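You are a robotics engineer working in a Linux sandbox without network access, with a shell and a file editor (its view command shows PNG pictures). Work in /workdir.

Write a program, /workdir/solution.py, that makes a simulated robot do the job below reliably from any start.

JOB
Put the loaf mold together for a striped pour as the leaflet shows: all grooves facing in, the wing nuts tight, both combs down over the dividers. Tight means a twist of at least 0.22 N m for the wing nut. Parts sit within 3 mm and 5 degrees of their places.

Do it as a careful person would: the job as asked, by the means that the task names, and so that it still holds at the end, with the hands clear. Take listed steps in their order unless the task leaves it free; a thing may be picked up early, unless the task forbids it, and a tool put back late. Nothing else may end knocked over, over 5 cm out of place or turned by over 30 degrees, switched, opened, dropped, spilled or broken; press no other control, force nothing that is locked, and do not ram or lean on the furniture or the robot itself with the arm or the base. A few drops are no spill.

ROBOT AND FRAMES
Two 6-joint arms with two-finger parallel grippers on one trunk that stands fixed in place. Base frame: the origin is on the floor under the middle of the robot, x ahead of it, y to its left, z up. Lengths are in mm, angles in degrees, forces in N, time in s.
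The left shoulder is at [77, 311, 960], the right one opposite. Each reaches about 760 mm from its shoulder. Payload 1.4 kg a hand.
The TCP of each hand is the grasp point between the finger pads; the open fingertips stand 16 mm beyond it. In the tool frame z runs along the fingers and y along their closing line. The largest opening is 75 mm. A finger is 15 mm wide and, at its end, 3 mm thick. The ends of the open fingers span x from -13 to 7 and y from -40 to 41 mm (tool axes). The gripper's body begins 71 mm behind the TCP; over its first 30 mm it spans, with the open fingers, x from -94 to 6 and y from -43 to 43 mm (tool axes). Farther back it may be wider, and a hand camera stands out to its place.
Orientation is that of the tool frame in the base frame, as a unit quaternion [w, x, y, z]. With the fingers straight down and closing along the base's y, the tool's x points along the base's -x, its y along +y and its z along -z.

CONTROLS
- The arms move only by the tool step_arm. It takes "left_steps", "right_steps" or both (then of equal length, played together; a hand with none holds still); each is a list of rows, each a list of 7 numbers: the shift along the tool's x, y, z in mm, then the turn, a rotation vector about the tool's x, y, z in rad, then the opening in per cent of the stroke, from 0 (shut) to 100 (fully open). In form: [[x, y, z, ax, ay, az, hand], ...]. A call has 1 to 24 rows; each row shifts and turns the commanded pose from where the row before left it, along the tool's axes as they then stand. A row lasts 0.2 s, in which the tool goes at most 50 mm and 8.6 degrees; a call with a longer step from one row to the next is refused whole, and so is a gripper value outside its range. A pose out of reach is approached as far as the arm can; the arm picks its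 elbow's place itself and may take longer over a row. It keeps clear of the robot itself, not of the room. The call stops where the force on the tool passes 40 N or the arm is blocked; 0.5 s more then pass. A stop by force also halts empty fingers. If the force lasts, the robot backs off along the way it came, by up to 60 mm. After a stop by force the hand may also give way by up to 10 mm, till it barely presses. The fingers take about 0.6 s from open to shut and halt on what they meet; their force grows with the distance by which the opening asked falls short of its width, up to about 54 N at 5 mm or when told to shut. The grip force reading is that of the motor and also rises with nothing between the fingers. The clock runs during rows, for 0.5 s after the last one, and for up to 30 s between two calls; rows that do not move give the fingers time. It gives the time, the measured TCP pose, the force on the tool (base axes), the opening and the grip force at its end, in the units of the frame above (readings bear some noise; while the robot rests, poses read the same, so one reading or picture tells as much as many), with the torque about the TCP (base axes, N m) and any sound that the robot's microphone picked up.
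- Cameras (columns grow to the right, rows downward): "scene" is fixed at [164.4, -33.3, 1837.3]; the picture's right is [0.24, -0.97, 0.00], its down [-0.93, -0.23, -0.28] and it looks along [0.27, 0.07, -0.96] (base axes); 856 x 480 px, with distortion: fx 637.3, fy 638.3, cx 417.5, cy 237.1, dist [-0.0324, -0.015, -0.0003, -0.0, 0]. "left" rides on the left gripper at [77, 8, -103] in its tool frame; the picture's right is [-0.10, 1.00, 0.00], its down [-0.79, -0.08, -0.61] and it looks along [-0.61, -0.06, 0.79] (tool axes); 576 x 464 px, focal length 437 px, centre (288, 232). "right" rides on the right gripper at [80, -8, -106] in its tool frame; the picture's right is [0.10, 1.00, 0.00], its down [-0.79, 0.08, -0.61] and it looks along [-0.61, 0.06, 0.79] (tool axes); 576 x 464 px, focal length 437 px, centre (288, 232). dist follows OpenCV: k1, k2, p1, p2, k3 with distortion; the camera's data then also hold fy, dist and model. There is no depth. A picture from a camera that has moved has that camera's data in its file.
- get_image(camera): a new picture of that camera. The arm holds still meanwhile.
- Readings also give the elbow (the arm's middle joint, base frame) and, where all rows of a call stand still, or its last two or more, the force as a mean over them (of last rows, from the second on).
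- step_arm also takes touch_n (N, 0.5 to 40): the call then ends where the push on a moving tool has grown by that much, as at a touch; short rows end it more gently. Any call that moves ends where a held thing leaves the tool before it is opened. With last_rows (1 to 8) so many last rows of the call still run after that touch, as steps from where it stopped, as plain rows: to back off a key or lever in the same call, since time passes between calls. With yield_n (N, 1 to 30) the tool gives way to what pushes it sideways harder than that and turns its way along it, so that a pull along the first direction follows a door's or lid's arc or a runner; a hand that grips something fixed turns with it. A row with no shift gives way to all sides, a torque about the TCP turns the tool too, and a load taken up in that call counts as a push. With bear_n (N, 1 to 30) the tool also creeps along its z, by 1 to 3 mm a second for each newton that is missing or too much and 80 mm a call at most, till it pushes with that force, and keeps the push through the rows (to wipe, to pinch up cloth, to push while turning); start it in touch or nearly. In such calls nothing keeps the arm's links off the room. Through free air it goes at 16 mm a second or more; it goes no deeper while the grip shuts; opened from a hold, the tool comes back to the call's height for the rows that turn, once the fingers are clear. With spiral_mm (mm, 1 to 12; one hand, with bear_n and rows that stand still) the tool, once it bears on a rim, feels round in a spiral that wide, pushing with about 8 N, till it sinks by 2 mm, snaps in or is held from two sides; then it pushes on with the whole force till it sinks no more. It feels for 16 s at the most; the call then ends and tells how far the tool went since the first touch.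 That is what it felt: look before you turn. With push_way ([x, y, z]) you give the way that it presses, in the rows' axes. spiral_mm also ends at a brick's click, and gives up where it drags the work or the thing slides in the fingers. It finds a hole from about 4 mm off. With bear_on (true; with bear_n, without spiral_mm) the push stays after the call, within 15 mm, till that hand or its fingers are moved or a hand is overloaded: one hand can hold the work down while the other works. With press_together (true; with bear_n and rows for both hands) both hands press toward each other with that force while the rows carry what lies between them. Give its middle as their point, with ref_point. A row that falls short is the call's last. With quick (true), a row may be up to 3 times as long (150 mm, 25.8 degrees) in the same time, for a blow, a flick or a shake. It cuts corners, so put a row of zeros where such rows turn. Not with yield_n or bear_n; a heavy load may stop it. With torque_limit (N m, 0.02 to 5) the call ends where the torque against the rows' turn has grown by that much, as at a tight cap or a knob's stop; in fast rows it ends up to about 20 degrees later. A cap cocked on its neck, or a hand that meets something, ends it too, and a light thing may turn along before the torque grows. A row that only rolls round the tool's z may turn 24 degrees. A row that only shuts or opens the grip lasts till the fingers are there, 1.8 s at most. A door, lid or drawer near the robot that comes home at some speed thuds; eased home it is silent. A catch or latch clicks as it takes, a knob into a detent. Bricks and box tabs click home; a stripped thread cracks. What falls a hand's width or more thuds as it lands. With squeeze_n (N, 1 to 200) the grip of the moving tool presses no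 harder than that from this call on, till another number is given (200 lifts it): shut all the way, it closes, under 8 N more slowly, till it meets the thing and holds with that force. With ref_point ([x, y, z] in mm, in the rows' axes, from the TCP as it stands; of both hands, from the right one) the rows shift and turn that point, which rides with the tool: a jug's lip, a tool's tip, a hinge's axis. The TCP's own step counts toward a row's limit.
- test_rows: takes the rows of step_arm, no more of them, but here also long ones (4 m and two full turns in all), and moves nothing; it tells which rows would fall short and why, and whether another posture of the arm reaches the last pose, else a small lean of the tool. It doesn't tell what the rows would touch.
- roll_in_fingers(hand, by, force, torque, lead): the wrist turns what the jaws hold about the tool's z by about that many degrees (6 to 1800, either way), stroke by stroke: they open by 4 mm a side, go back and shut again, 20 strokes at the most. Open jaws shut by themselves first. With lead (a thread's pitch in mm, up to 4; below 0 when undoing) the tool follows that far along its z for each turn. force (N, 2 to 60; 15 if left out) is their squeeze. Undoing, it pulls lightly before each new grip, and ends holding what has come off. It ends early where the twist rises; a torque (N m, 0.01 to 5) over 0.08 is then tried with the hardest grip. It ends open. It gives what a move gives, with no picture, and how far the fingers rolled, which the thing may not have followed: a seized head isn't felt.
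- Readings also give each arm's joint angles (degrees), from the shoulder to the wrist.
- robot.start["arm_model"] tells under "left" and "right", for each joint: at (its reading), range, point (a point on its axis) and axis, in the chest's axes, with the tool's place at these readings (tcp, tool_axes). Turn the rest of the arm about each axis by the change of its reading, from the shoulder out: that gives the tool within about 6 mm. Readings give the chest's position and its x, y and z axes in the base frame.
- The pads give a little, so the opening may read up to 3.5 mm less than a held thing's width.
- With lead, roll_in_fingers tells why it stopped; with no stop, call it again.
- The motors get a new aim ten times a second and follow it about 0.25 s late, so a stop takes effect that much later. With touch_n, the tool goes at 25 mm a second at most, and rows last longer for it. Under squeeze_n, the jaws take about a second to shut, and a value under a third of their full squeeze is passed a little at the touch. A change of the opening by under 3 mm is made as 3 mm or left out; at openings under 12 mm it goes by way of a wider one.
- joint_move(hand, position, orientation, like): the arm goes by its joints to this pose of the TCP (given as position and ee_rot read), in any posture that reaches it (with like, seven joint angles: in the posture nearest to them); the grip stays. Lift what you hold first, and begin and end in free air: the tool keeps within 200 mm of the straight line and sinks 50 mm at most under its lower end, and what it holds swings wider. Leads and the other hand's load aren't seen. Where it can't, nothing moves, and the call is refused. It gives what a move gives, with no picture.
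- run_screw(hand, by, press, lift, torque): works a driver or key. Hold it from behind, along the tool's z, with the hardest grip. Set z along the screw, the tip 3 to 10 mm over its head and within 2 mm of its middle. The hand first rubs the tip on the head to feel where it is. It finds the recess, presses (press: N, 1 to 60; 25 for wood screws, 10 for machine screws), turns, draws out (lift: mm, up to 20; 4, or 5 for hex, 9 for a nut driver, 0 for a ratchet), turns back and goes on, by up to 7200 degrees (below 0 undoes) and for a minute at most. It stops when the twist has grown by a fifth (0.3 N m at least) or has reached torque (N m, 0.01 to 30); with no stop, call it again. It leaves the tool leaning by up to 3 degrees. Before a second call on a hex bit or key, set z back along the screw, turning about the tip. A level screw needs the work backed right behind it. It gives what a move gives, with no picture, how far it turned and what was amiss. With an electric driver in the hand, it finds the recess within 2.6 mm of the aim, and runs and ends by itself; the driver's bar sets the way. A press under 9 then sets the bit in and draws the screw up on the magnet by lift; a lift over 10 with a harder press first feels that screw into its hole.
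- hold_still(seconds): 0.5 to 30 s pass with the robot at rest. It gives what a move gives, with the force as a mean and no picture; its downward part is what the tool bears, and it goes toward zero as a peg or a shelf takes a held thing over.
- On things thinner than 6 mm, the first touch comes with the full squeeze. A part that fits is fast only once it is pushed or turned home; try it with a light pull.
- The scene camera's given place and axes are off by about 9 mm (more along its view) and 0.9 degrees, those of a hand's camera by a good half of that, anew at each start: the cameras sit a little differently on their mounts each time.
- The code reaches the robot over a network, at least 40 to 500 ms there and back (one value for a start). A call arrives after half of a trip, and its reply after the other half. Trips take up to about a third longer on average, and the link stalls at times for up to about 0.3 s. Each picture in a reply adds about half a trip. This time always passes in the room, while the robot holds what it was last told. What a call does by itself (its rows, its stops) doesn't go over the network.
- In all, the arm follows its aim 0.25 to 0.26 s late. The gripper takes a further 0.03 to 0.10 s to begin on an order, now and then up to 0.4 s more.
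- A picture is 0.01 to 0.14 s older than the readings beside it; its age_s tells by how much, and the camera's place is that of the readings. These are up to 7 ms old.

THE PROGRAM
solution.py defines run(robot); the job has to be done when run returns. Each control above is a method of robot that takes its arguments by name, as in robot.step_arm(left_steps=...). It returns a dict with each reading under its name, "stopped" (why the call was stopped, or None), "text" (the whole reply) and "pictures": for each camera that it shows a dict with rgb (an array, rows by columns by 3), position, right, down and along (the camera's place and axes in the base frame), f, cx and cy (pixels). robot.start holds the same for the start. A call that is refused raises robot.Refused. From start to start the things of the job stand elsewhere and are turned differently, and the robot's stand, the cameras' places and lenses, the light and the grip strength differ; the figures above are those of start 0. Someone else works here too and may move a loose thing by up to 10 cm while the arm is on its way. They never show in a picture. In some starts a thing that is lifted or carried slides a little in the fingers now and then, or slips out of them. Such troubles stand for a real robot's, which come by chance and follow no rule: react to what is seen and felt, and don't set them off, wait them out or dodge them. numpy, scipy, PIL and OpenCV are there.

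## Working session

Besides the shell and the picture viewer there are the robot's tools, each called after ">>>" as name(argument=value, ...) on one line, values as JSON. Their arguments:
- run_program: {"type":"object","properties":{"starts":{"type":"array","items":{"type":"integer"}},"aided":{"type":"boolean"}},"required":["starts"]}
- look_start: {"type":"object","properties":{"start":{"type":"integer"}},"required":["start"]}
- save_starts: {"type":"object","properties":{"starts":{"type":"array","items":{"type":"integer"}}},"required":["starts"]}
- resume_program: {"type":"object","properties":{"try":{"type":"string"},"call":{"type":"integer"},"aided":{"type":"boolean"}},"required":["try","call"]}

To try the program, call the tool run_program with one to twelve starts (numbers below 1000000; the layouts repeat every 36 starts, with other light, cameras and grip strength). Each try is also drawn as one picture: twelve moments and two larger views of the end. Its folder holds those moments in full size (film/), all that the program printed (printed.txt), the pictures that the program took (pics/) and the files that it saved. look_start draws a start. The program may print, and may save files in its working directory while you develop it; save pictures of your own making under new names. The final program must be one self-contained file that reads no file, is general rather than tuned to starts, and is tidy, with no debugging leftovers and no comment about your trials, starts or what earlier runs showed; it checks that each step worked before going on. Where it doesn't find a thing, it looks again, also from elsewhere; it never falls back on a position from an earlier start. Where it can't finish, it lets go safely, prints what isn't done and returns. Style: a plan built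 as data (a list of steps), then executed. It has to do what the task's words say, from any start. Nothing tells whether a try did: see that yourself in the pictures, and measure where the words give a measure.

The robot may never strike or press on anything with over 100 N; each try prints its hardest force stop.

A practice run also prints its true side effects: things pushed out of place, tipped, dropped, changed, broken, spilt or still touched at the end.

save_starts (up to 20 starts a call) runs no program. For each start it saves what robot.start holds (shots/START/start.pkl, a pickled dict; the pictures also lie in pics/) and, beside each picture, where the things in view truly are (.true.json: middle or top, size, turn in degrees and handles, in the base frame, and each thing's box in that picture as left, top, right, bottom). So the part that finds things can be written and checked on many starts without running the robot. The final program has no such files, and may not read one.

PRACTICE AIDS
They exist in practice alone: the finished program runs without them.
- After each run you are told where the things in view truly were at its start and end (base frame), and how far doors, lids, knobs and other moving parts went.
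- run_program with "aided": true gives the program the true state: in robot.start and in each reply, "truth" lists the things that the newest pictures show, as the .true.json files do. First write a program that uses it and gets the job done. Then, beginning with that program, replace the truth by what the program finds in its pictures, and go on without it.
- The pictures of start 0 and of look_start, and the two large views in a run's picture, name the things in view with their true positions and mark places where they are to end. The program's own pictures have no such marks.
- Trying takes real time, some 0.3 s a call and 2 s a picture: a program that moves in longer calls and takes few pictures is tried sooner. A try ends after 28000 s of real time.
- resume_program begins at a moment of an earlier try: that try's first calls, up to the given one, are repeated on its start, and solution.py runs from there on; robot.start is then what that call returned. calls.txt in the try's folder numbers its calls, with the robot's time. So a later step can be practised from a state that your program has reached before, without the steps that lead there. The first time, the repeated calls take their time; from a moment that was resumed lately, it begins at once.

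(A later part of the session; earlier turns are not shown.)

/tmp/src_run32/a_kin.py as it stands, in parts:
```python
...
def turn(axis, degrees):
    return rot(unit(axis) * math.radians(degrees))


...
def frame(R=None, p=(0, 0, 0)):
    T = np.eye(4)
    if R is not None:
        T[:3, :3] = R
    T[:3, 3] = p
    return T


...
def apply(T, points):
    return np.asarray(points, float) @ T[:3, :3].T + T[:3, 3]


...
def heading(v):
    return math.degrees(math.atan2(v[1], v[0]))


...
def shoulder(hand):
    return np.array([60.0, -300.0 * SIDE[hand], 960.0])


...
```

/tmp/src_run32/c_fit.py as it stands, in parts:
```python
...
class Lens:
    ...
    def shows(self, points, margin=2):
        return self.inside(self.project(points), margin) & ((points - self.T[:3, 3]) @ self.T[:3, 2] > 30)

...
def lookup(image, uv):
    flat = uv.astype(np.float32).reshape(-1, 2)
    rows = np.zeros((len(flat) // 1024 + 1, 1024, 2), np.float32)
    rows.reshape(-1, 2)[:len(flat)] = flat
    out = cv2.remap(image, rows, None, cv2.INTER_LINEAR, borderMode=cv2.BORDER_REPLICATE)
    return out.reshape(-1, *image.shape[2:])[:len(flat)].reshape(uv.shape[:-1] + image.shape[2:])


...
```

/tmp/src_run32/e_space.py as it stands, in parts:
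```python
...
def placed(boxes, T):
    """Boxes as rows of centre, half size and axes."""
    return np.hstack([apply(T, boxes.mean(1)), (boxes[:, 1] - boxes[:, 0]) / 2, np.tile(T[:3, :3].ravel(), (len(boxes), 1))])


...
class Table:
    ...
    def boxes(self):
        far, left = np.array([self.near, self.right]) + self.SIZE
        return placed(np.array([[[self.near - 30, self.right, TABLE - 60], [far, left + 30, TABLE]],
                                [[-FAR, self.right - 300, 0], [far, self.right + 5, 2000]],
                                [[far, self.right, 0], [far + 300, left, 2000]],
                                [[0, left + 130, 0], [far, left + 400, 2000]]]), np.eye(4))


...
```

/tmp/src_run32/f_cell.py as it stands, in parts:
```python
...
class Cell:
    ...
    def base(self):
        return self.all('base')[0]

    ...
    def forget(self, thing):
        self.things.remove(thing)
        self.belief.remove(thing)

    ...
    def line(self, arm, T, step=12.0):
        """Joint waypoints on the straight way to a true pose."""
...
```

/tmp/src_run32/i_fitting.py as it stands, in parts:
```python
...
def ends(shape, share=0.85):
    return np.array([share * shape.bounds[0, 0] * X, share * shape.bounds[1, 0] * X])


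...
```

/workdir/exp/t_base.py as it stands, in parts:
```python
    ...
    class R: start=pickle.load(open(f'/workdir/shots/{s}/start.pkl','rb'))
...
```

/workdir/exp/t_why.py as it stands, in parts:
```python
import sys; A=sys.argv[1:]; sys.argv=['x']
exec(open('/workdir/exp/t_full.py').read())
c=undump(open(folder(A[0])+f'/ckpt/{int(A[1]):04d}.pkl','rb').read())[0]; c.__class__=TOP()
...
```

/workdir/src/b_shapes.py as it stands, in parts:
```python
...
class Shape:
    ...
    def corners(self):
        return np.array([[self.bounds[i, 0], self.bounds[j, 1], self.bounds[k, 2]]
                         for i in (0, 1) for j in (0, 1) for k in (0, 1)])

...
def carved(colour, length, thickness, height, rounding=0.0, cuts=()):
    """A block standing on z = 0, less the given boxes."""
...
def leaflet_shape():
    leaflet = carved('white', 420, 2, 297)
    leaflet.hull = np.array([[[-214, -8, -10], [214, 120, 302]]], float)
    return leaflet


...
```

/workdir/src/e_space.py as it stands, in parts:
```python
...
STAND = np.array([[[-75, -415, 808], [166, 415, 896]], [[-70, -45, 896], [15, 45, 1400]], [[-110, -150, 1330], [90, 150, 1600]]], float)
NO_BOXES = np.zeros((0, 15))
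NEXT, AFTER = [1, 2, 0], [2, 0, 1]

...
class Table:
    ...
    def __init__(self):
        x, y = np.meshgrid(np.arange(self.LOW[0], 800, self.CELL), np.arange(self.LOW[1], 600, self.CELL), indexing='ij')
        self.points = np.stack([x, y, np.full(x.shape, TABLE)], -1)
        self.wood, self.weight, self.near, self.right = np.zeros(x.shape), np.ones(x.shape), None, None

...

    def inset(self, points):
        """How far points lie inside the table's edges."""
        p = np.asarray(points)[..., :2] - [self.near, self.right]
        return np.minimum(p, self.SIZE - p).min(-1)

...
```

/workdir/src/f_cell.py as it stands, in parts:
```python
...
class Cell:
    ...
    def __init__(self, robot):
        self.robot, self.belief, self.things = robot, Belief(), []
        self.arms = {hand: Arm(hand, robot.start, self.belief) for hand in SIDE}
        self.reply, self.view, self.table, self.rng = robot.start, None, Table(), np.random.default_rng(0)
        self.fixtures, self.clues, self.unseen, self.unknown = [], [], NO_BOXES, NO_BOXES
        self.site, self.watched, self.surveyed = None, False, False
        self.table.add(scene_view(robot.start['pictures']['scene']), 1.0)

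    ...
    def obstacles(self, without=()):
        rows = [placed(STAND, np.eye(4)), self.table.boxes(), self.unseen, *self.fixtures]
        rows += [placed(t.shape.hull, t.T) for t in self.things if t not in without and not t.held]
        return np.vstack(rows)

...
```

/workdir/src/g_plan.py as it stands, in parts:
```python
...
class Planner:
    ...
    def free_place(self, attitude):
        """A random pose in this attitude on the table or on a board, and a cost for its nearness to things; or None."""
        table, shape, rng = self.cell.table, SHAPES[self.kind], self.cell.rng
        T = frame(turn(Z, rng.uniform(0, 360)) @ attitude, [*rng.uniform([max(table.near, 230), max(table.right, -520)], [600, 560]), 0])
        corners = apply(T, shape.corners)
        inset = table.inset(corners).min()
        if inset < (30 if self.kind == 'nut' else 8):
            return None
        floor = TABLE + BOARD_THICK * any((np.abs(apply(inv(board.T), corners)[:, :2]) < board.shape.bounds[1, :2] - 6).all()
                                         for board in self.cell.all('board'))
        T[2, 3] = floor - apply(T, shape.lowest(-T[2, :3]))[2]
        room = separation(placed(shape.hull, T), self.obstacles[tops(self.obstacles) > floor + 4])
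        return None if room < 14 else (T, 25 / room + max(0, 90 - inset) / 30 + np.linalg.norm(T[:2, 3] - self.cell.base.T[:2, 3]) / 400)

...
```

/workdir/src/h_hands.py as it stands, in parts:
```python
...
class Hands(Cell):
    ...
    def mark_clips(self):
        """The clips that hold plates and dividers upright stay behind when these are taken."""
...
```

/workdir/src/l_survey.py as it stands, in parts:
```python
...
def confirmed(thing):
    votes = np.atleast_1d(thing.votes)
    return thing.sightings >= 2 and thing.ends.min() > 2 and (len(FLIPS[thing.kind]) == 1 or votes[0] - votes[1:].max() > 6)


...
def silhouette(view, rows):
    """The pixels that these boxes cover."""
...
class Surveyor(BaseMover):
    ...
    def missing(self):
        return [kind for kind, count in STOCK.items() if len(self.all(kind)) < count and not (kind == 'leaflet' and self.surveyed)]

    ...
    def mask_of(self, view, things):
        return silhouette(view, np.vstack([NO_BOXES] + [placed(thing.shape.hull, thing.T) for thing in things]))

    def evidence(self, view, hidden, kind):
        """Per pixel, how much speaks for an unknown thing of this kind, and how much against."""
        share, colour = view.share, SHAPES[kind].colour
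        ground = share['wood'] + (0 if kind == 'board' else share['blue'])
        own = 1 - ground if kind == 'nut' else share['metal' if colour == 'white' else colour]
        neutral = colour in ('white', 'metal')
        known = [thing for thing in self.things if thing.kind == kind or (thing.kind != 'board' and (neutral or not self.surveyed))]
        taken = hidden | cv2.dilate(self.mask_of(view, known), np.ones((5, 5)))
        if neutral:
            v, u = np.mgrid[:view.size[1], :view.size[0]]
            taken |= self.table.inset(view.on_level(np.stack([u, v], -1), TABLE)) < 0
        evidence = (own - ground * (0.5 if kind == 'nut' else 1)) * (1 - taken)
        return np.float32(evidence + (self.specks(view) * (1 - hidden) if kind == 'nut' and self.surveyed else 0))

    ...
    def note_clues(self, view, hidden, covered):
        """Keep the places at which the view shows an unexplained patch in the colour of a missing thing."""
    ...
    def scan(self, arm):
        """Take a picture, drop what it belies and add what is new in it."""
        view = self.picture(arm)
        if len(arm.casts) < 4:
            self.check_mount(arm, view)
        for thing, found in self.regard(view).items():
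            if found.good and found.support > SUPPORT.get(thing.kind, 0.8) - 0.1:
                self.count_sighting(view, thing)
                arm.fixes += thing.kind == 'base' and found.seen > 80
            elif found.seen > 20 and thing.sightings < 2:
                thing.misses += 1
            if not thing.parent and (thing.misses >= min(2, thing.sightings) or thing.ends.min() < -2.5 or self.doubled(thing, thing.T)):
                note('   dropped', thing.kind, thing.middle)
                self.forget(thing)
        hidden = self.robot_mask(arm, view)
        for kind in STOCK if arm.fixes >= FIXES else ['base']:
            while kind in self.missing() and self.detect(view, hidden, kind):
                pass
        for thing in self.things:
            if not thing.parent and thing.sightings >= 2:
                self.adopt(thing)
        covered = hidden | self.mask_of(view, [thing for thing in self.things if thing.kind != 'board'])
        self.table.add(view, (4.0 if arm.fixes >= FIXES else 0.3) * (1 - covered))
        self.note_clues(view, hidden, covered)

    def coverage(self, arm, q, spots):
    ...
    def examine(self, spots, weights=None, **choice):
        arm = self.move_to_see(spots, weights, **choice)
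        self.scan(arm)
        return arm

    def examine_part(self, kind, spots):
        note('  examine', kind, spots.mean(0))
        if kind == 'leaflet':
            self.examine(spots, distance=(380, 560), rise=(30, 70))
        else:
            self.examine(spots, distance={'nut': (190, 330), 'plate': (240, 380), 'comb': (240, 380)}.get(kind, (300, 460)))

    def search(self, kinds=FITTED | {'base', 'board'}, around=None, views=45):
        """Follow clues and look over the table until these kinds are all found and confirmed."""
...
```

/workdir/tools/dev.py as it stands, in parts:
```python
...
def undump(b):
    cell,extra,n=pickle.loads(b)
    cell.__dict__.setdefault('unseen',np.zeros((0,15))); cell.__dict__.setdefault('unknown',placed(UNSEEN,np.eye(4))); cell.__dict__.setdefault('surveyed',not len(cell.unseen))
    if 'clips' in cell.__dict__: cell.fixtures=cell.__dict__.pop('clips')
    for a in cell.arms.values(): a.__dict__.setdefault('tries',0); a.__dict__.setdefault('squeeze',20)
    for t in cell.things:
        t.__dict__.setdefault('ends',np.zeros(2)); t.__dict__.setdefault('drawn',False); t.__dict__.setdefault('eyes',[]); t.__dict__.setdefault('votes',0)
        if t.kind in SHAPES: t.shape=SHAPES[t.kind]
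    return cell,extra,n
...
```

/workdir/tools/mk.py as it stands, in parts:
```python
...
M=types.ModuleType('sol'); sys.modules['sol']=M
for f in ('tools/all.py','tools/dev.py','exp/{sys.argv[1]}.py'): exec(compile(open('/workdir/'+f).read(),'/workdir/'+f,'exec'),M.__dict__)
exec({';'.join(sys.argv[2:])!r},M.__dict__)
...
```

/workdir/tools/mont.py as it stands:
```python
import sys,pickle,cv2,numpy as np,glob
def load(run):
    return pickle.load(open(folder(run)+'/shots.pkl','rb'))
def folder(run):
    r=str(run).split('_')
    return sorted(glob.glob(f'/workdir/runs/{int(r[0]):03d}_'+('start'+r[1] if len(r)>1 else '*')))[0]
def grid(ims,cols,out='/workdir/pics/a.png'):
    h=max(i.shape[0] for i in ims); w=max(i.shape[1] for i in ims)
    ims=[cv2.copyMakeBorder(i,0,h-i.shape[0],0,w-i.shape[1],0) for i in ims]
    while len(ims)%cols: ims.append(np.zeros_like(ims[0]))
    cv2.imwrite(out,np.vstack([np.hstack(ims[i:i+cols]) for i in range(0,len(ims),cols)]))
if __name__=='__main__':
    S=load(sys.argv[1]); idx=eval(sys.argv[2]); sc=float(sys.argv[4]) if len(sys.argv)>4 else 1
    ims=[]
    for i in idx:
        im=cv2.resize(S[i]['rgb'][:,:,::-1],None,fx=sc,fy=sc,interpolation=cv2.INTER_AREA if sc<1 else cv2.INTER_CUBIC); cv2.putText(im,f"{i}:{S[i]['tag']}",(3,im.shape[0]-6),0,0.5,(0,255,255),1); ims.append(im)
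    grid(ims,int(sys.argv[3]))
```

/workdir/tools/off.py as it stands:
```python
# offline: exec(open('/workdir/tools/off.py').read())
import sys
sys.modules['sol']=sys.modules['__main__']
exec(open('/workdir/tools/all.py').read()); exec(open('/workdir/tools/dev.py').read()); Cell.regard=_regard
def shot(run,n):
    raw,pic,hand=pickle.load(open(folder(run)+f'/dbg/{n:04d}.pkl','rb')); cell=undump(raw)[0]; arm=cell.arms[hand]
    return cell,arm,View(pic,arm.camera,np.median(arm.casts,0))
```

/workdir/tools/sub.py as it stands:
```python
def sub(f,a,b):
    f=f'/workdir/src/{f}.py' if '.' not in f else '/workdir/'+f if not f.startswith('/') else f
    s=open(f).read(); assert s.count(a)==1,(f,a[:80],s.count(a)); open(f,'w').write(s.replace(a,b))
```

View /workdir/pics/a.png

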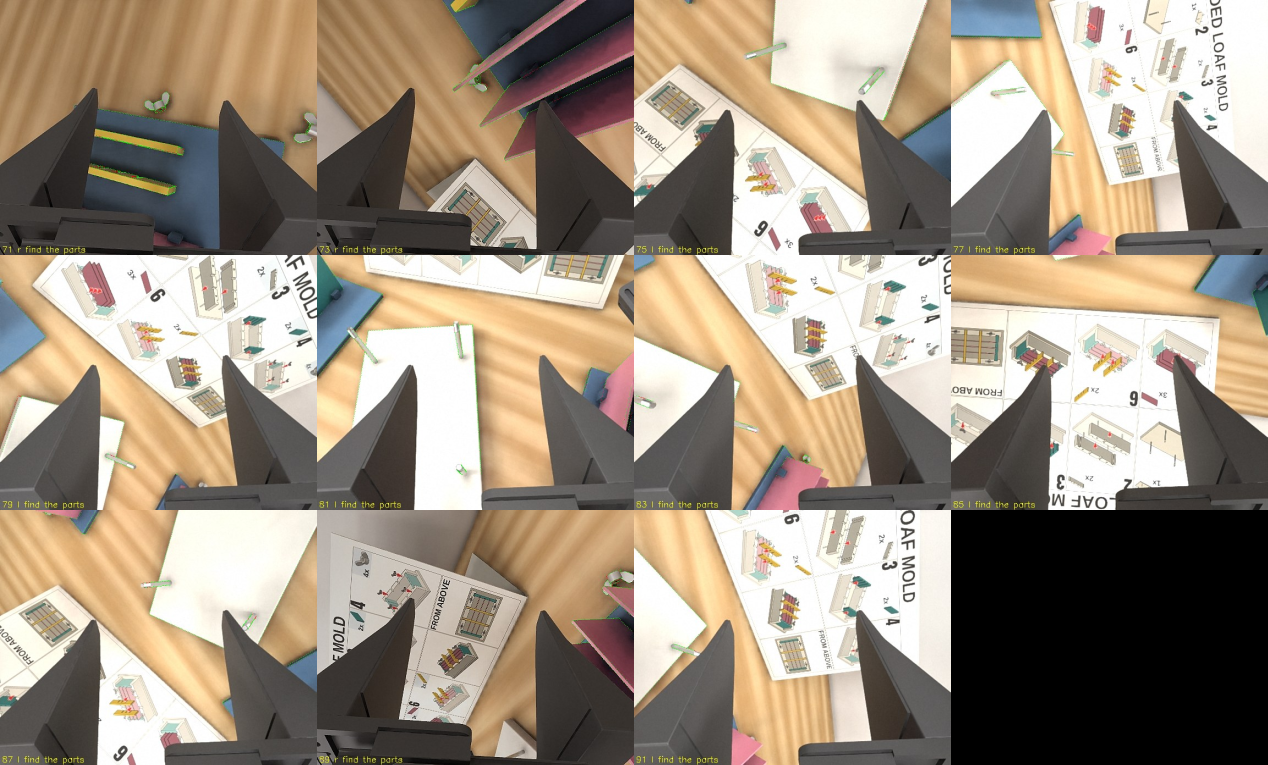

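```bash
cd /workdir && cat exp/t_dbg.py; python exp/t_dbg.py 34_144 '[77,79,83,85,91]' leaflet 2>&1 | cut -c1-200 | tail -40; sed -n '/^def presence/,/^$/p' src/c_fit.py
```

```text
exec(open('/workdir/tools/off.py').read())
run=sys.argv[1]
def note(*a): print(*a)
for n in eval(sys.argv[2]):
    c,arm,view=shot(run,n); c.regard(view); hidden=c.robot_mask(arm,view)
    for kind in sys.argv[3:]:
        shape,solids=SHAPES[kind],c.solids(); g=c.guesses(view,c.evidence(view,hidden,kind),kind); g=g[len(c.open_seats(kind))*(12 if kind=='nut' else 0):]
        thing=c.add(Thing(kind,np.eye(4)),np.eye(6)); rows=[]
        for pose in g:
            colour,shown=presence(view,shape,pose,solids)
            if shown<.1 or colour<.15: continue
            c.belief.put(thing,pose,None,first_doubt(kind,pose)); tr=Trace(view,shape,pose,solids)
            if tr.seen<=18: continue
            f=c.belief.measure(view,thing,solids,tr)[0]
            if f.seen>18: rows.append((f.support,f"{apply(pose,shape.middle).round()} up{pose[2,2]:.2f} -> {apply(f.T,shape.middle).round()} up{f.T[2,2]:.2f} sup{f.support:.2f} seen{f.seen:.0f} sur{f.surprise:.0f} pres{np.round(presence(view,shape,f.T,solids),2)} {c.plausible(view,thing,f,solids)}"))
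        c.forget(thing); print(n,kind,len(g),'guesses'); [print('  ',r[1]) for r in sorted(rows)[::-1][:4]]
77 leaflet 4 guesses
   [640. 251. 873.] up0.89 -> [633. 251. 874.] up0.89 sup0.44 seen123 sur8 pres[0.7  0.68] False
   [503. 187. 873.] up0.89 -> [499. 190. 869.] up0.91 sup0.43 seen83 sur5 pres[0.54 0.72] False
   [640. 252. 873.] up0.89 -> [629. 247. 875.] up0.88 sup0.40 seen135 sur7 pres[0.66 0.7 ] False
   [507. 161. 873.] up0.89 -> [515. 152. 875.] up0.90 sup0.26 seen63 sur4 pres[0.62 0.75] False
79 leaflet 4 guesses
   [626. 276. 873.] up0.89 -> [648. 290. 875.] up0.88 sup0.59 seen121 sur12 pres[0.47 0.57] False
   [555. 179. 873.] up0.89 -> [553. 174. 872.] up0.90 sup0.30 seen98 sur1 pres[0.42 0.56] False
   [553. 178. 873.] up0.89 -> [542. 164. 873.] up0.89 sup0.27 seen121 sur4 pres[0.4  0.52] False
   [715. 304. 873.] up0.89 -> [720. 307. 875.] up0.89 sup0.23 seen132 sur3 pres[0.76 0.41] False
83 leaflet 4 guesses
   [663. 232. 873.] up0.89 -> [668. 233. 874.] up0.92 sup0.72 seen72 sur4 pres[0.75 0.47] False
   [539. 257. 873.] up0.89 -> [540. 256. 877.] up0.89 sup0.70 seen98 sur2 pres[0.53 0.4 ] False
   [445. 215. 873.] up0.89 -> [441. 221. 865.] up0.90 sup0.30 seen103 sur9 pres[0.37 0.28] False
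   [444. 207. 873.] up0.89 -> [440. 205. 873.] up0.91 sup0.25 seen118 sur2 pres[0.39 0.26] False
85 leaflet 4 guesses
   [476.  88. 873.] up0.89 -> [485.  74. 877.] up0.94 sup0.49 seen48 sur34 pres[0.46 0.22] False
   [501. 120. 873.] up0.89 -> [501. 120. 873.] up0.92 sup0.30 seen43 sur4 pres[0.52 0.36] False
   [540.  97. 873.] up0.89 -> [541.  98. 873.] up0.90 sup0.30 seen44 sur1 pres[0.52 0.39] False
   [509. 121. 873.] up0.89 -> [508. 122. 873.] up0.90 sup0.24 seen47 sur0 pres[0.54 0.39] False
91 leaflet 4 guesses
   [611. 162. 873.] up0.89 -> [628. 167. 883.] up0.89 sup0.70 seen96 sur14 pres[0.57 0.74] False
   [665. 220. 873.] up0.89 -> [657. 233. 875.] up0.90 sup0.45 seen134 sur8 pres[0.68 0.49] False
   [660.  44. 873.] up0.89 -> [660.  45. 871.] up0.88 sup0.26 seen150 sur2 pres[0.65 0.72] False
   [732. 189. 873.] up0.89 -> [737. 211. 868.] up0.88 sup0.24 seen128 sur9 pres[0.83 0.57] False
def presence(view, shape, T, solids):
    """How much of the shape's visible surface has its colour, and which share of that surface is visible."""
    eye = view.T[:3, 3]
    points = apply(T, face_points(shape, apply(inv(T), eye)))
    uv = view.project(points)
    shown = view.shows(points) & ~sight(points, eye, solids)[0]
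    if not shown.any():
        return 0.0, 0.0
    colour = 'metal' if shape.colour == 'white' else shape.colour
    return float(lookup(view.share[colour], uv[shown]).mean()), float(shown.mean())
```

```bash
cd /workdir && cat > exp/t_wood.py <<'E'
import sys; A=sys.argv[1:]; sys.argv=['x']
exec(open('/workdir/exp/t_full.py').read())
import glob
ims=[]
for run in A:
    f=sorted(glob.glob(folder(run)+'/ckpt/*.pkl'))[1]
    c=undump(open(f,'rb').read())[0]; t=c.table; m=t.wood/t.weight
    im=cv2.cvtColor(np.uint8((m+.5)*255),cv2.COLOR_GRAY2BGR); im=cv2.resize(im,None,fx=2,fy=2)
    px=lambda p:tuple(((np.array(p[:2])-t.LOW)/t.CELL*2)[::-1].astype(int))
    cv2.line(im,px([t.near+380,-820]),px([t.near+380,600]),(0,0,255))
    for l in c.all('leaflet'): cv2.polylines(im,[np.array([px(p) for p in apply(l.T,l.shape.corners[[0,1,5,4]])])],True,(0,255,0))
    cv2.putText(im,run,(3,15),0,.5,(0,255,255)); ims.append(im)
cv2.imwrite('/workdir/pics/a.png',np.vstack([np.hstack(ims[i:i+2]) for i in range(0,len(ims),2)]))
E
python exp/t_wood.py 34_144 34_136 34_135 32_121 32_122 32_130 34_128 34_134
```

```text
(no output)
```

View /workdir/pics/a.png

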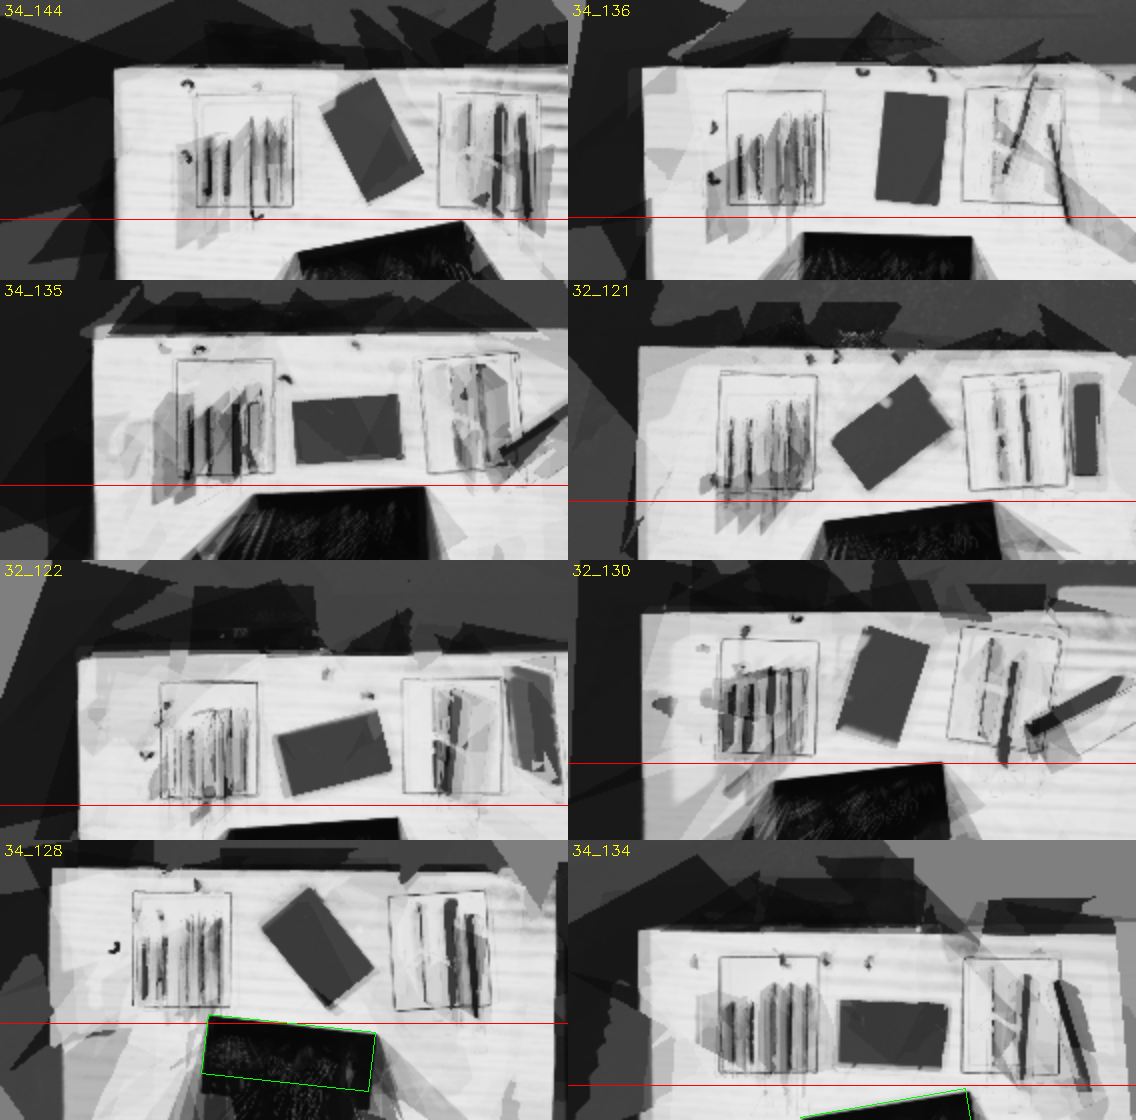

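```bash
cd /workdir && cp -r src /tmp/src_run34 && grep -n "leaflet" src/*.py tools/*.py exp/t_base.py exp/t_det.py | cut -c1-170; sed -n '/^def lookup/,/^$/p' src/c_fit.py; cat tools/sub.py; cat exp/t_base.py | head -30
```

```text
src/b_shapes.py:134:def leaflet_shape():
src/b_shapes.py:135:    leaflet = carved('white', 420, 2, 297)
src/b_shapes.py:136:    leaflet.hull = np.array([[[-214, -8, -10], [214, 120, 302]]], float)
src/b_shapes.py:137:    return leaflet
src/b_shapes.py:149:    'leaflet': leaflet_shape(),
src/l_survey.py:5:STOCK = {'base': 1, 'leaflet': 1, 'divider': 3, 'comb': 2, 'plate': 2, 'wall': 2, 'board': 2, 'nut': 4}
src/l_survey.py:8:# Nothing on the table reaches above the first box; the others hold the leaflet and the room's wall until they are seen.
src/l_survey.py:13:SHOWN = {'leaflet': 0.15, 'board': 0.25, 'nut': 0.7}
src/l_survey.py:14:PRESENT = {'nut': 0.3, 'board': 0.5, 'leaflet': 0.5}
src/l_survey.py:16:SUPPORT = {'leaflet': 0.6, 'board': 0.75, 'nut': 0.84}
src/l_survey.py:19:PATCH = {'nut': (70, 900), 'base': (4000, 1e6), 'leaflet': (4000, 1e6), 'board': (4000, 1e6), 'wall': (1500, 1e6)}
src/l_survey.py:27:    height, tilt = {'base': (0.3, 0.1), 'board': (0.3, 0.1), 'leaflet': (4, 2), 'nut': (4, 12)}.get(kind, (6, 1.5))
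src/l_survey.py:40:    if kind == 'leaflet':
src/l_survey.py:116:        return [kind for kind, count in STOCK.items() if len(self.all(kind)) < count and not (kind == 'leaflet' and self.surveyed)]
src/l_survey.py:230:                           and (kind == 'leaflet' or min(np.linalg.norm((point - shoulder(hand))[:2]) for hand in SIDE) < WITHIN_REACH)]
src/l_survey.py:293:        if kind == 'leaflet':
src/l_survey.py:305:                self.unseen = self.unknown[[bool(set(self.missing()) - {'nut', 'leaflet'}), not self.all('leaflet'), True]]
src/l_survey.py:326:        if any(kind in kinds and kind != 'leaflet' for kind in self.missing()):
src/l_survey.py:348:        self.search(['leaflet'], np.array([self.table.near + 480, self.base.T[1, 3], TABLE]), 9)
src/l_survey.py:349:        leaflets = [placed(thing.shape.hull, thing.T) for thing in self.all('leaflet') if confirmed(thing)]
src/l_survey.py:350:        self.fixtures += leaflets or [self.unknown[1:2]]
tools/dbg.py:18:    k=t['name'].split()[-1]; R=turn(Z,t['yaw']+{'plate':-90,'comb':90,'board':90,'leaflet':0}.get(k,0)); c=np.array(t['centre'],float)
tools/dbg.py:19:    if k=='leaflet': return k,frame(R@turn(X,-27),c+R@[0,-96,0]+[0,0,740-c[2]])
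tools/top.py:8:    col=dict(board=(220,150,100),base=(180,180,180),wall=(255,255,255),plate=(160,160,0),divider=(180,80,255),comb=(0,200,220),nut=(0,0,0),leaflet=(0,120,0
def lookup(image, uv):
    flat = uv.astype(np.float32).reshape(-1, 2)
    rows = np.zeros((len(flat) // 1024 + 1, 1024, 2), np.float32)
    rows.reshape(-1, 2)[:len(flat)] = flat
    out = cv2.remap(image, rows, None, cv2.INTER_LINEAR, borderMode=cv2.BORDER_REPLICATE)
    return out.reshape(-1, *image.shape[2:])[:len(flat)].reshape(uv.shape[:-1] + image.shape[2:])

def sub(f,a,b):
    f=f'/workdir/src/{f}.py' if '.' not in f else '/workdir/'+f if not f.startswith('/') else f
    s=open(f).read(); assert s.count(a)==1,(f,a[:80],s.count(a)); open(f,'w').write(s.replace(a,b))
exec(open('/workdir/tools/off.py').read()); exec(open('/workdir/tools/top.py').read())
def offline_cell(s,off=(0,0)):
    class R: start=pickle.load(open(f'/workdir/shots/{s}/start.pkl','rb'))
    c=TOP()(R)
    for t in all_truth(s): c.add(Thing(*truth_pose(t)),spread(1,1))
    if len(c.all('board'))==1:
        b=c.all('board')[0].T; c.add(Thing('board',shifted(b,Y*590*-np.sign(b[1,3]))),spread(1,1))
    B=min(c.all('board'),key=lambda t:t.T[1,3]).T
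    c.table.near=round((B[0,3]-201-180)/50)*50+180; c.table.right=round((B[1,3]-330+490)/50)*50-490
    for t in c.things: t.local=shifted(t.local,(*off,0))
    c.table.near+=off[0]; c.table.right+=off[1]
    c.mark_clips()
    return c
if __name__=='__main__':
  for s in eval(sys.argv[1]):
    c=offline_cell(s); t0=time.time(); out=[]
    for k in range(5):
        site,way=c.choose_site()
        if apart(site,c.base.T)[0]==0: break
        out.append(f'site{site[:2,3].round()} {heading(site[:3,0]):.0f} way{[t.kind for t in way]}')
        for t in way: c.forget(t)
        try: tows,goal=c.choose_tows(site)
        except Trouble: out.append('FAIL'); break
        out.append(f'{[(t.roll,t.lean) for t in tows]} left{np.round(apart(goal,site))}'); c.base.local=goal
    print(s,*out,f'cost {site_cost(c.base.T):.1f} over {-c.table.inset(apply(c.base.T,c.base.shape.corners)).min():.0f} {[(w and (w.arm.hand[0],w.lean,round(w.cost))) for w in map(c.swing,NUT_SEATS)]} {time.time()-t0:.0f}s',flush=True)
```

```bash
cd /workdir && cat > /tmp/e.py <<'E'
exec(open('/workdir/tools/sub.py').read())
sub('b_shapes','''def leaflet_shape():
    leaflet = carved('white', 420, 2, 297)
    leaflet.hull = np.array([[[-214, -8, -10], [214, 120, 302]]], float)
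    return leaflet


''','')
sub('b_shapes',"    'leaflet': leaflet_shape(),\n",'')
sub('e_space',"np.arange(self.LOW[0], 800, self.CELL)","np.arange(self.LOW[0], 850, self.CELL)")
sub('e_space',"NO_BOXES = np.zeros((0, 15))\n","LEAFLET_WIDE, LEAFLET_HIGH, LEAFLET_LEAN = 420, 297, 27\nNO_BOXES = np.zeros((0, 15))\n")
sub('e_space','''    def inset(self, points):''','''    def leaflet(self):
        """A box round the leaflet, which leans back from a straight line at which the wood ends. None while no such line shows."""
        mean, yaws = np.float32(self.wood / self.weight), range(-24, 25, 2)
        offsets = np.moveaxis(np.mgrid[-45:46, -45:46], 0, -1) * self.CELL
        kernels = [-np.sign(p[..., 0]) * (np.abs(p) < [20, LEAFLET_WIDE / 2]).all(-1) for p in (offsets @ turn(Z, yaw)[:2, :2] for yaw in yaws)]
        contrast = np.array([cv2.filter2D(mean, -1, 2 * kernel / np.abs(kernel).sum(), borderType=cv2.BORDER_CONSTANT) for kernel in kernels])
        k, i, j = np.unravel_index(contrast.argmax(), contrast.shape)
        if contrast[k, i, j] < 0.65:
            return None
        T, steps = frame(turn(Z, yaws[k]), self.points[i, j]), np.arange(LEAFLET_WIDE / 2 - 10, LEAFLET_WIDE, self.CELL)
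        bare = [lookup(mean, (apply(T, 12 * X + side * np.outer(steps, Y))[:, :2] - self.LOW)[:, ::-1] / self.CELL) > 0.1 for side in BOTH]
        right, left = (np.append(steps[wood], LEAFLET_WIDE)[0] + 10 for wood in bare)
        return placed(np.array([[[-12, -right, -10], [120, left, LEAFLET_HIGH + 8]]]), T @ frame(turn(Y, LEAFLET_LEAN)))

    def inset(self, points):''')
sub('l_survey',"'base': 1, 'leaflet': 1, ","'base': 1, ")
sub('l_survey',"SHOWN = {'leaflet': 0.15, 'board'","SHOWN = {'board'")
sub('l_survey',", 'board': 0.5, 'leaflet': 0.5}",", 'board': 0.5}")
sub('l_survey',"SUPPORT = {'leaflet': 0.6, 'board'","SUPPORT = {'board'")
sub('l_survey'," 'leaflet': (4000, 1e6),","")
sub('l_survey'," 'leaflet': (4, 2),","")
sub('l_survey',"""    if kind == 'leaflet':
        return [turn(Z, 180) @ turn(X, -27)]
""","")
sub('l_survey'," < count and not (kind == 'leaflet' and self.surveyed)]"," < count]")
sub('l_survey',"and (kind == 'leaflet' or min(np.linalg.norm((point - shoulder(hand))[:2]) for hand in SIDE) < WITHIN_REACH)]","and min(np.linalg.norm((point - shoulder(hand))[:2]) for hand in SIDE) < WITHIN_REACH]")
sub('l_survey',"""        if kind == 'leaflet':
            self.examine(spots, distance=(380, 560), rise=(30, 70))
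        else:
            self.examine(spots, distance={""","""        self.examine(spots, distance={""")
sub('l_survey',"self.unknown[[bool(set(self.missing()) - {'nut', 'leaflet'}), not self.all('leaflet'), True]]","self.unknown[[bool(set(self.missing()) - {'nut'}), not len(self.leaflet), True]]")
sub('l_survey',"""        if any(kind in kinds and kind != 'leaflet' for kind in self.missing()):""","""        if any(kind in kinds for kind in self.missing()):""")
sub('l_survey',"""        self.search(['leaflet'], np.array([self.table.near + 480, self.base.T[1, 3], TABLE]), 9)
        leaflets = [placed(thing.shape.hull, thing.T) for thing in self.all('leaflet') if confirmed(thing)]
        self.fixtures += leaflets or [self.unknown[1:2]]
        self.unseen, self.surveyed = NO_BOXES, True
""","""        for side in BOTH * 3:
            if not len(self.leaflet):
                self.examine(np.array([self.table.near + 410, self.base.T[1, 3] + 130 * side, TABLE]) + CUBE * [40, 130, 0], distance=(380, 560), rise=(30, 70))
        self.unseen, self.surveyed = NO_BOXES if len(self.leaflet) else self.unknown[1:2], True
""")
sub('l_survey',"""        self.note_clues(view, hidden, covered)
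""","""        if not self.surveyed and arm.fixes >= FIXES:
            self.leaflet = self.table.leaflet()
        self.note_clues(view, hidden, covered)
""")
sub('e_space',"None while no such line shows.","No box while no such line shows.")
sub('e_space',"""< 0.65:
            return None""","""< 0.65:
            return NO_BOXES""")
sub('l_survey',"""        taken = hidden | cv2.dilate(self.mask_of(view, known), np.ones((5, 5)))
""","""        taken = hidden | cv2.dilate(self.mask_of(view, known), np.ones((5, 5)))
        if neutral or not self.surveyed:
            taken |= silhouette(view, self.leaflet)
""")
sub('f_cell',"self.fixtures, self.clues, self.unseen, self.unknown = [], [], NO_BOXES, NO_BOXES","self.fixtures, self.clues, self.leaflet, self.unseen, self.unknown = [], [], NO_BOXES, NO_BOXES, NO_BOXES")
sub('f_cell',"self.table.boxes(), self.unseen, *self.fixtures]","self.table.boxes(), self.leaflet, self.unseen, *self.fixtures]")
sub('tools/dev.py',"    if 'clips' in cell.__dict__","""    if 'leaflet' not in cell.__dict__:
        cell.leaflet=cell.table.leaflet() if cell.surveyed else NO_BOXES
        for t in cell.all('leaflet'): cell.forget(t)
        cell.fixtures=[f for f in cell.__dict__.get('fixtures',[]) if len(f)==2]
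    if 'clips' in cell.__dict__""")
E
python /tmp/e.py && sed -n 10,32p tools/dbg.py | cut -c1-220; cat > exp/t_wood.py <<'E'
import sys; A=sys.argv[1:]; sys.argv=['x']
exec(open('/workdir/exp/t_full.py').read())
import glob
for d in sorted(glob.glob('/workdir/runs/03[24]_start*')):
    f=sorted(glob.glob(d+'/ckpt/*.pkl'))[1]
    c=pickle.loads(open(f,'rb').read())[0]; t0=time.time(); L=c.table.leaflet(); t1=time.time()-t0
    l=c.all('leaflet')
    if len(L): R=L[0,6:].reshape(3,3); foot=L[0,:3]+R@[-L[0,3]+12,0,-L[0,5]+10]
    print(d[-12:],len(L) and (foot.round(),round(heading(R[:,1])),2*L[0,4]),l and (l[0].T[:3,3].round(),round(heading(l[0].T[:3,0])%180)),f'{t1:.2f}')
E
python exp/t_wood.py
```

```text
        if not t.count: continue
        t.probe(4)
        for u,s in zip((t.uv+.5)*sc-.5,t.support()):
            c=(0,255,0) if s>.5 else (0,0,255)
            x,y=int(u[0]+.5),int(u[1]+.5); im[y:y+1+(sc>1.5),x:x+1+(sc>1.5)]=c
    if crop: im=im[int(crop[1]*sc):int(crop[3]*sc),int(crop[0]*sc):int(crop[2]*sc)]
    return np.ascontiguousarray(im)
def truth_pose(t):
    k=t['name'].split()[-1]; R=turn(Z,t['yaw']+{'plate':-90,'comb':90,'board':90,'leaflet':0}.get(k,0)); c=np.array(t['centre'],float)
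    if k=='leaflet': return k,frame(R@turn(X,-27),c+R@[0,-96,0]+[0,0,740-c[2]])
    if k=='nut' and t['tilt']>45: R=R@turn(X,90); c[2]=755.5 if c[2]>752 else 747.5; return k,frame(R,c-R@SHAPES[k].middle)
    if k=='wall' and t['tilt']>45: R=R@turn(X,90); return k,frame(R,c-R@SHAPES[k].middle)
    if k=='wall': return k,frame(R,c-R@SHAPES[k].middle)
    return k,frame(R,[*c[:2],t['foot_top_z'][0]])
def all_truth(s):
    th={}
    for c in ('scene','left','right'):
        for t in json.load(open(f'/workdir/shots/{s%36}/pics/000_{c}.true.json'))['things']: th[(t['name'],tuple(t['centre']))]=t
    return list(th.values())
def read_pose(r,h):
    q=r[h+'_ee_rot']; return frame(Rotation.from_quat([*q[1:],q[0]]).as_matrix(),r[h+'_position'])
def classpic(v):
    pal=dict(white=[255,255,255],wood=[60,130,190],blue=[200,80,0],teal=[160,160,0],pink=[180,80,255],yellow=[0,255,255],dark=[40,40,40])
032_start120 (array([632.,  25., 740.]), 98, np.float64(470.0)) (array([630.,  28., 748.]), 98) 0.06
032_start121 (array([674.,  27., 740.]), 98, np.float64(465.0)) [] 0.06
032_start122 (array([755., -42., 740.]), 94, np.float64(465.0)) [] 0.06
032_start123 (array([716., -28., 740.]), 84, np.float64(455.0)) (array([715., -27., 750.]), 84) 0.06
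032_start124 0 (array([657.,  22., 743.]), 92) 0.06
032_start125 (array([550., -40., 740.]), 90, np.float64(460.0)) (array([550., -34., 747.]), 90) 0.06
032_start126 (array([701., -62., 740.]), 96, np.float64(465.0)) (array([ 704., -125.,  750.]), 96) 0.06
032_start127 (array([695.,  55., 740.]), 96, np.float64(470.0)) [] 0.06
032_start128 (array([556., -88., 740.]), 84, np.float64(455.0)) (array([554., -91., 748.]), 83) 0.06
032_start129 (array([740.,  90., 740.]), 94, np.float64(460.0)) (array([736.,  87., 747.]), 93) 0.06
032_start130 (array([ 626., -105.,  740.]), 96, np.float64(470.0)) [] 0.06
032_start131 0 (array([752., 112., 745.]), 106) 0.06
034_start125 (array([560., -48., 740.]), 90, np.float64(465.0)) (array([559., -39., 749.]), 90) 0.06
034_start128 (array([560., -85., 740.]), 84, np.float64(460.0)) (array([559., -90., 744.]), 84) 0.06
034_start132 (array([592., 182., 740.]), 76, np.float64(465.0)) (array([590., 183., 749.]), 74) 0.06
034_start133 (array([585., -95., 740.]), 90, np.float64(460.0)) (array([586., -87., 752.]), 91) 0.06
034_start134 (array([759., -28., 740.]), 100, np.float64(455.0)) (array([758., -32., 749.]), 100) 0.06
034_start135 (array([625.,  22., 740.]), 92, np.float64(475.0)) [] 0.06
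034_start136 (array([685., -25., 740.]), 90, np.float64(460.0)) [] 0.06
034_start138 (array([594., 130., 740.]), 76, np.float64(460.0)) (array([591., 134., 745.]), 76) 0.06
034_start140 (array([656., -72., 740.]), 100, np.float64(465.0)) (array([654., -61., 746.]), 99) 0.06
034_start141 (array([710.,  -3., 740.]), 86, np.float64(465.0)) (array([713.,  -5., 737.]), 88) 0.06
034_start142 0 (array([650.,  44., 746.]), 89) 0.06
034_start144 (array([689., 127., 740.]), 100, np.float64(465.0)) [] 0.06
```

```bash
cd /workdir && sed -i 's/    return list(th.values())/    return [t for t in th.values() if "leaflet" not in t["name"]]/' tools/dbg.py && python - <<'E'
exec(open('/workdir/tools/sub.py').read())
sub('exp/t_base.py',"    c.mark_clips()\n","    c.mark_clips(); c.leaflet=placed(np.array([[[-12,-240,-10],[120,240,305.]]]),frame(turn(Y,27),[c.table.near+385,c.base.T[1,3],TABLE]))\n")
E
grep -A7 -h "TAKE nut.* 34.0" runs/03[34]_start*/notes.txt | grep -v "votes\|follow" | cut -c1-170 | head -50
```

```text
[56] TAKE nut left [206.28 108.93 748.46] lean 24 [ 0.   -1.   -0.01] 34.0
[63]    at grip [ 0.82  0.17 -2.14  0.01  0.   -0.01]
[65]    shut p[208.4 112.  760.2] aim-read[-3.5  2.  -3.5] F[1.5 0.4 3.6] M[0.01 0.01 0.  ] gap 27.9 g 15.4 
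[66]    lifted p[209.4 110.6 804.8] aim-read[1.5 0.1 1.7] F[0.  0.8 0.1] M[-0.01  0.   -0.03] gap 27.8 g 14.7 
[67]    in hand [-4.3  -5.35  1.85 -4.45 21.07 -3.43]
[67] PUT nut [527.55 258.19 747.65]
[71]    down [ 0.29  0.65 -0.75 -0.04 -0.2   0.13] p[520.1 268.5 764.1] aim-read[-1.2 -0.5 -2.9] F[-0.6 -0.5 -0.4] M[0.   0.   0.01] gap 27.8 g 15.0 
--
[356] TAKE nut right [189.7   17.46 747.83] lean 31 [ 0.33  0.94 -0.01] 34.0
[365]    at grip [ 0.81  1.08 -0.5  -0.13 -0.36 -0.11]
[367]    shut p[195.2  17.5 759.7] aim-read[-2.4 -2.7 -3.4] F[-0.3 -1.2  1.6] M[ 0.01 -0.05 -0.01] gap 27.1 g 15.4 
[368]    lifted p[197.4  17.8 783.3] aim-read[0. 0. 0.] F[-0.9 -0.9 -0.2] M[ 0.   -0.02  0.02] gap 18.4 g 0.0 stopped in row 4 (right hand): the held thing left the tool;
[368] TROUBLE lost sight of a nut
[368] RECOVER lost sight of a nut ['nut']
[374]   cover ['nut']
--
[178] TAKE nut right [ 241.42 -212.18  756.28] lean 21 [0.06 1.   0.01] 34.0
[189]    at grip [ 1.59  0.05 -2.78 -0.14  0.18  0.12]
[191]    shut p[ 243.  -206.2  766.7] aim-read[-2.9 -0.6 -4. ] F[0.4 0.1 3.1] M[ 0.02  0.   -0.01] gap 27.5 g 15.4 
[192]    lifted p[ 243.6 -206.5  810.7] aim-read[1.3 1.  2.1] F[-0.5 -1.1 -0.3] M[ 0.   -0.02  0.01] gap 27.5 g 15.0 
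[193]    in hand [ 0.76  3.86  0.45  0.22 -2.32  2.54]
[193] PUT nut [ 427.57 -489.01  747.65]
--
[115] TAKE nut right [ 659.43 -129.77  747.45] lean 40 [0.   1.   0.09] 34.0
[124]    at grip [ 0.9   0.44 -0.03 -0.23  0.04 -0.22]
[126]    shut p[ 655.2 -128.9  757.1] aim-read[-1.6 -1.4 -2.4] F[-0.1 -0.6  0.6] M[-0.02  0.   -0.02] gap 30.0 g 14.4 
[127]    lifted p[ 655.2 -129.7  799.3] aim-read[ 1.9 -0.3  6.8] F[ 0.8  0.6 -0.7] M[-0.04 -0.02 -0.02] gap 30.0 g 15.3 
[128]    in hand [-1.1  -1.24 -1.    0.88  4.91 -2.23]
[128] PUT nut [ 469.18 -509.01  747.65]
[132]    down [ 0.09 -0.45 -0.46  0.01 -0.01  0.01] p[ 462.2 -495.9  758.8] aim-read[ 1.  -0.2 -1.8] F[-1.  -0.1  1.5] M[-0.02 -0.03  0.02] gap 30.0 g 15.6 
```

```bash
cd /workdir && for s in 132 133 134 135; do echo == $s; grep -h "TROUBLE\|SWEEP\|DRAW\|STEP [0-4] " runs/034_start$s/notes.txt | cut -c1-110; done
```

```text
== 132
[0] STEP 0 find the parts cpu 0
[56] STEP 1 stand up the wing nuts cpu 61
[124] TROUBLE missed the grip on a nut
[140] TROUBLE lost sight of a nut
[162] TROUBLE lost sight of a nut
[246] TROUBLE lost sight of a nut
[270] TROUBLE lost sight of a nut
[300] TROUBLE a straight move leads out of reach
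[342] STEP 2 draw the base within reach cpu 247
[342] STEP 3 stand up the remaining wing nuts cpu 248
[342] DRAW divider [386.87 -66.97 791.56] [460.87 -69.03 749.12]
[368] TROUBLE lost sight of a nut
[458] TROUBLE lost sight of a nut
[515] TROUBLE lost sight of a nut
[525] STEP 4 fit long wall 1 cpu 313
[804] TROUBLE a plate does not go in
== 133
[0] STEP 0 find the parts cpu 0
[55] STEP 1 stand up the wing nuts cpu 49
[174] STEP 2 draw the base within reach cpu 71
[194] STEP 3 stand up the remaining wing nuts cpu 75
[194] STEP 4 fit long wall 1 cpu 76
[452] TROUBLE a nut does not take on its thread
[510] TROUBLE a nut does not take on its thread
[587] TROUBLE a nut does not take on its thread
[645] TROUBLE a nut does not take on its thread
[662] TROUBLE lost sight of a nut
[740] TROUBLE a nut does not take on its thread
[798] TROUBLE a nut does not take on its thread
[1026] TROUBLE a nut does not take on its thread
== 134
[0] STEP 0 find the parts cpu 0
[66] STEP 1 stand up the wing nuts cpu 68
[71] TROUBLE lost sight of a nut
[135] TROUBLE missed the grip on a nut
[143] TROUBLE lost sight of a nut
[214] STEP 2 draw the base within reach cpu 104
[233] STEP 3 stand up the remaining wing nuts cpu 107
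[233] STEP 4 fit long wall 1 cpu 107
[914] TROUBLE a straight move leads out of reach
[918] TROUBLE lost sight of a nut
== 135
[0] STEP 0 find the parts cpu 0
[77] STEP 1 stand up the wing nuts cpu 69
[127] TROUBLE the hand is blocked at a nut
[147] TROUBLE the hand is blocked at a nut
[208] TROUBLE the hand is blocked at a nut
[220] TROUBLE the hand is blocked at a nut
[286] STEP 2 draw the base within reach cpu 92
[304] STEP 3 stand up the remaining wing nuts cpu 95
[304] STEP 4 fit long wall 1 cpu 96
[683] TROUBLE a nut does not take on its thread
```

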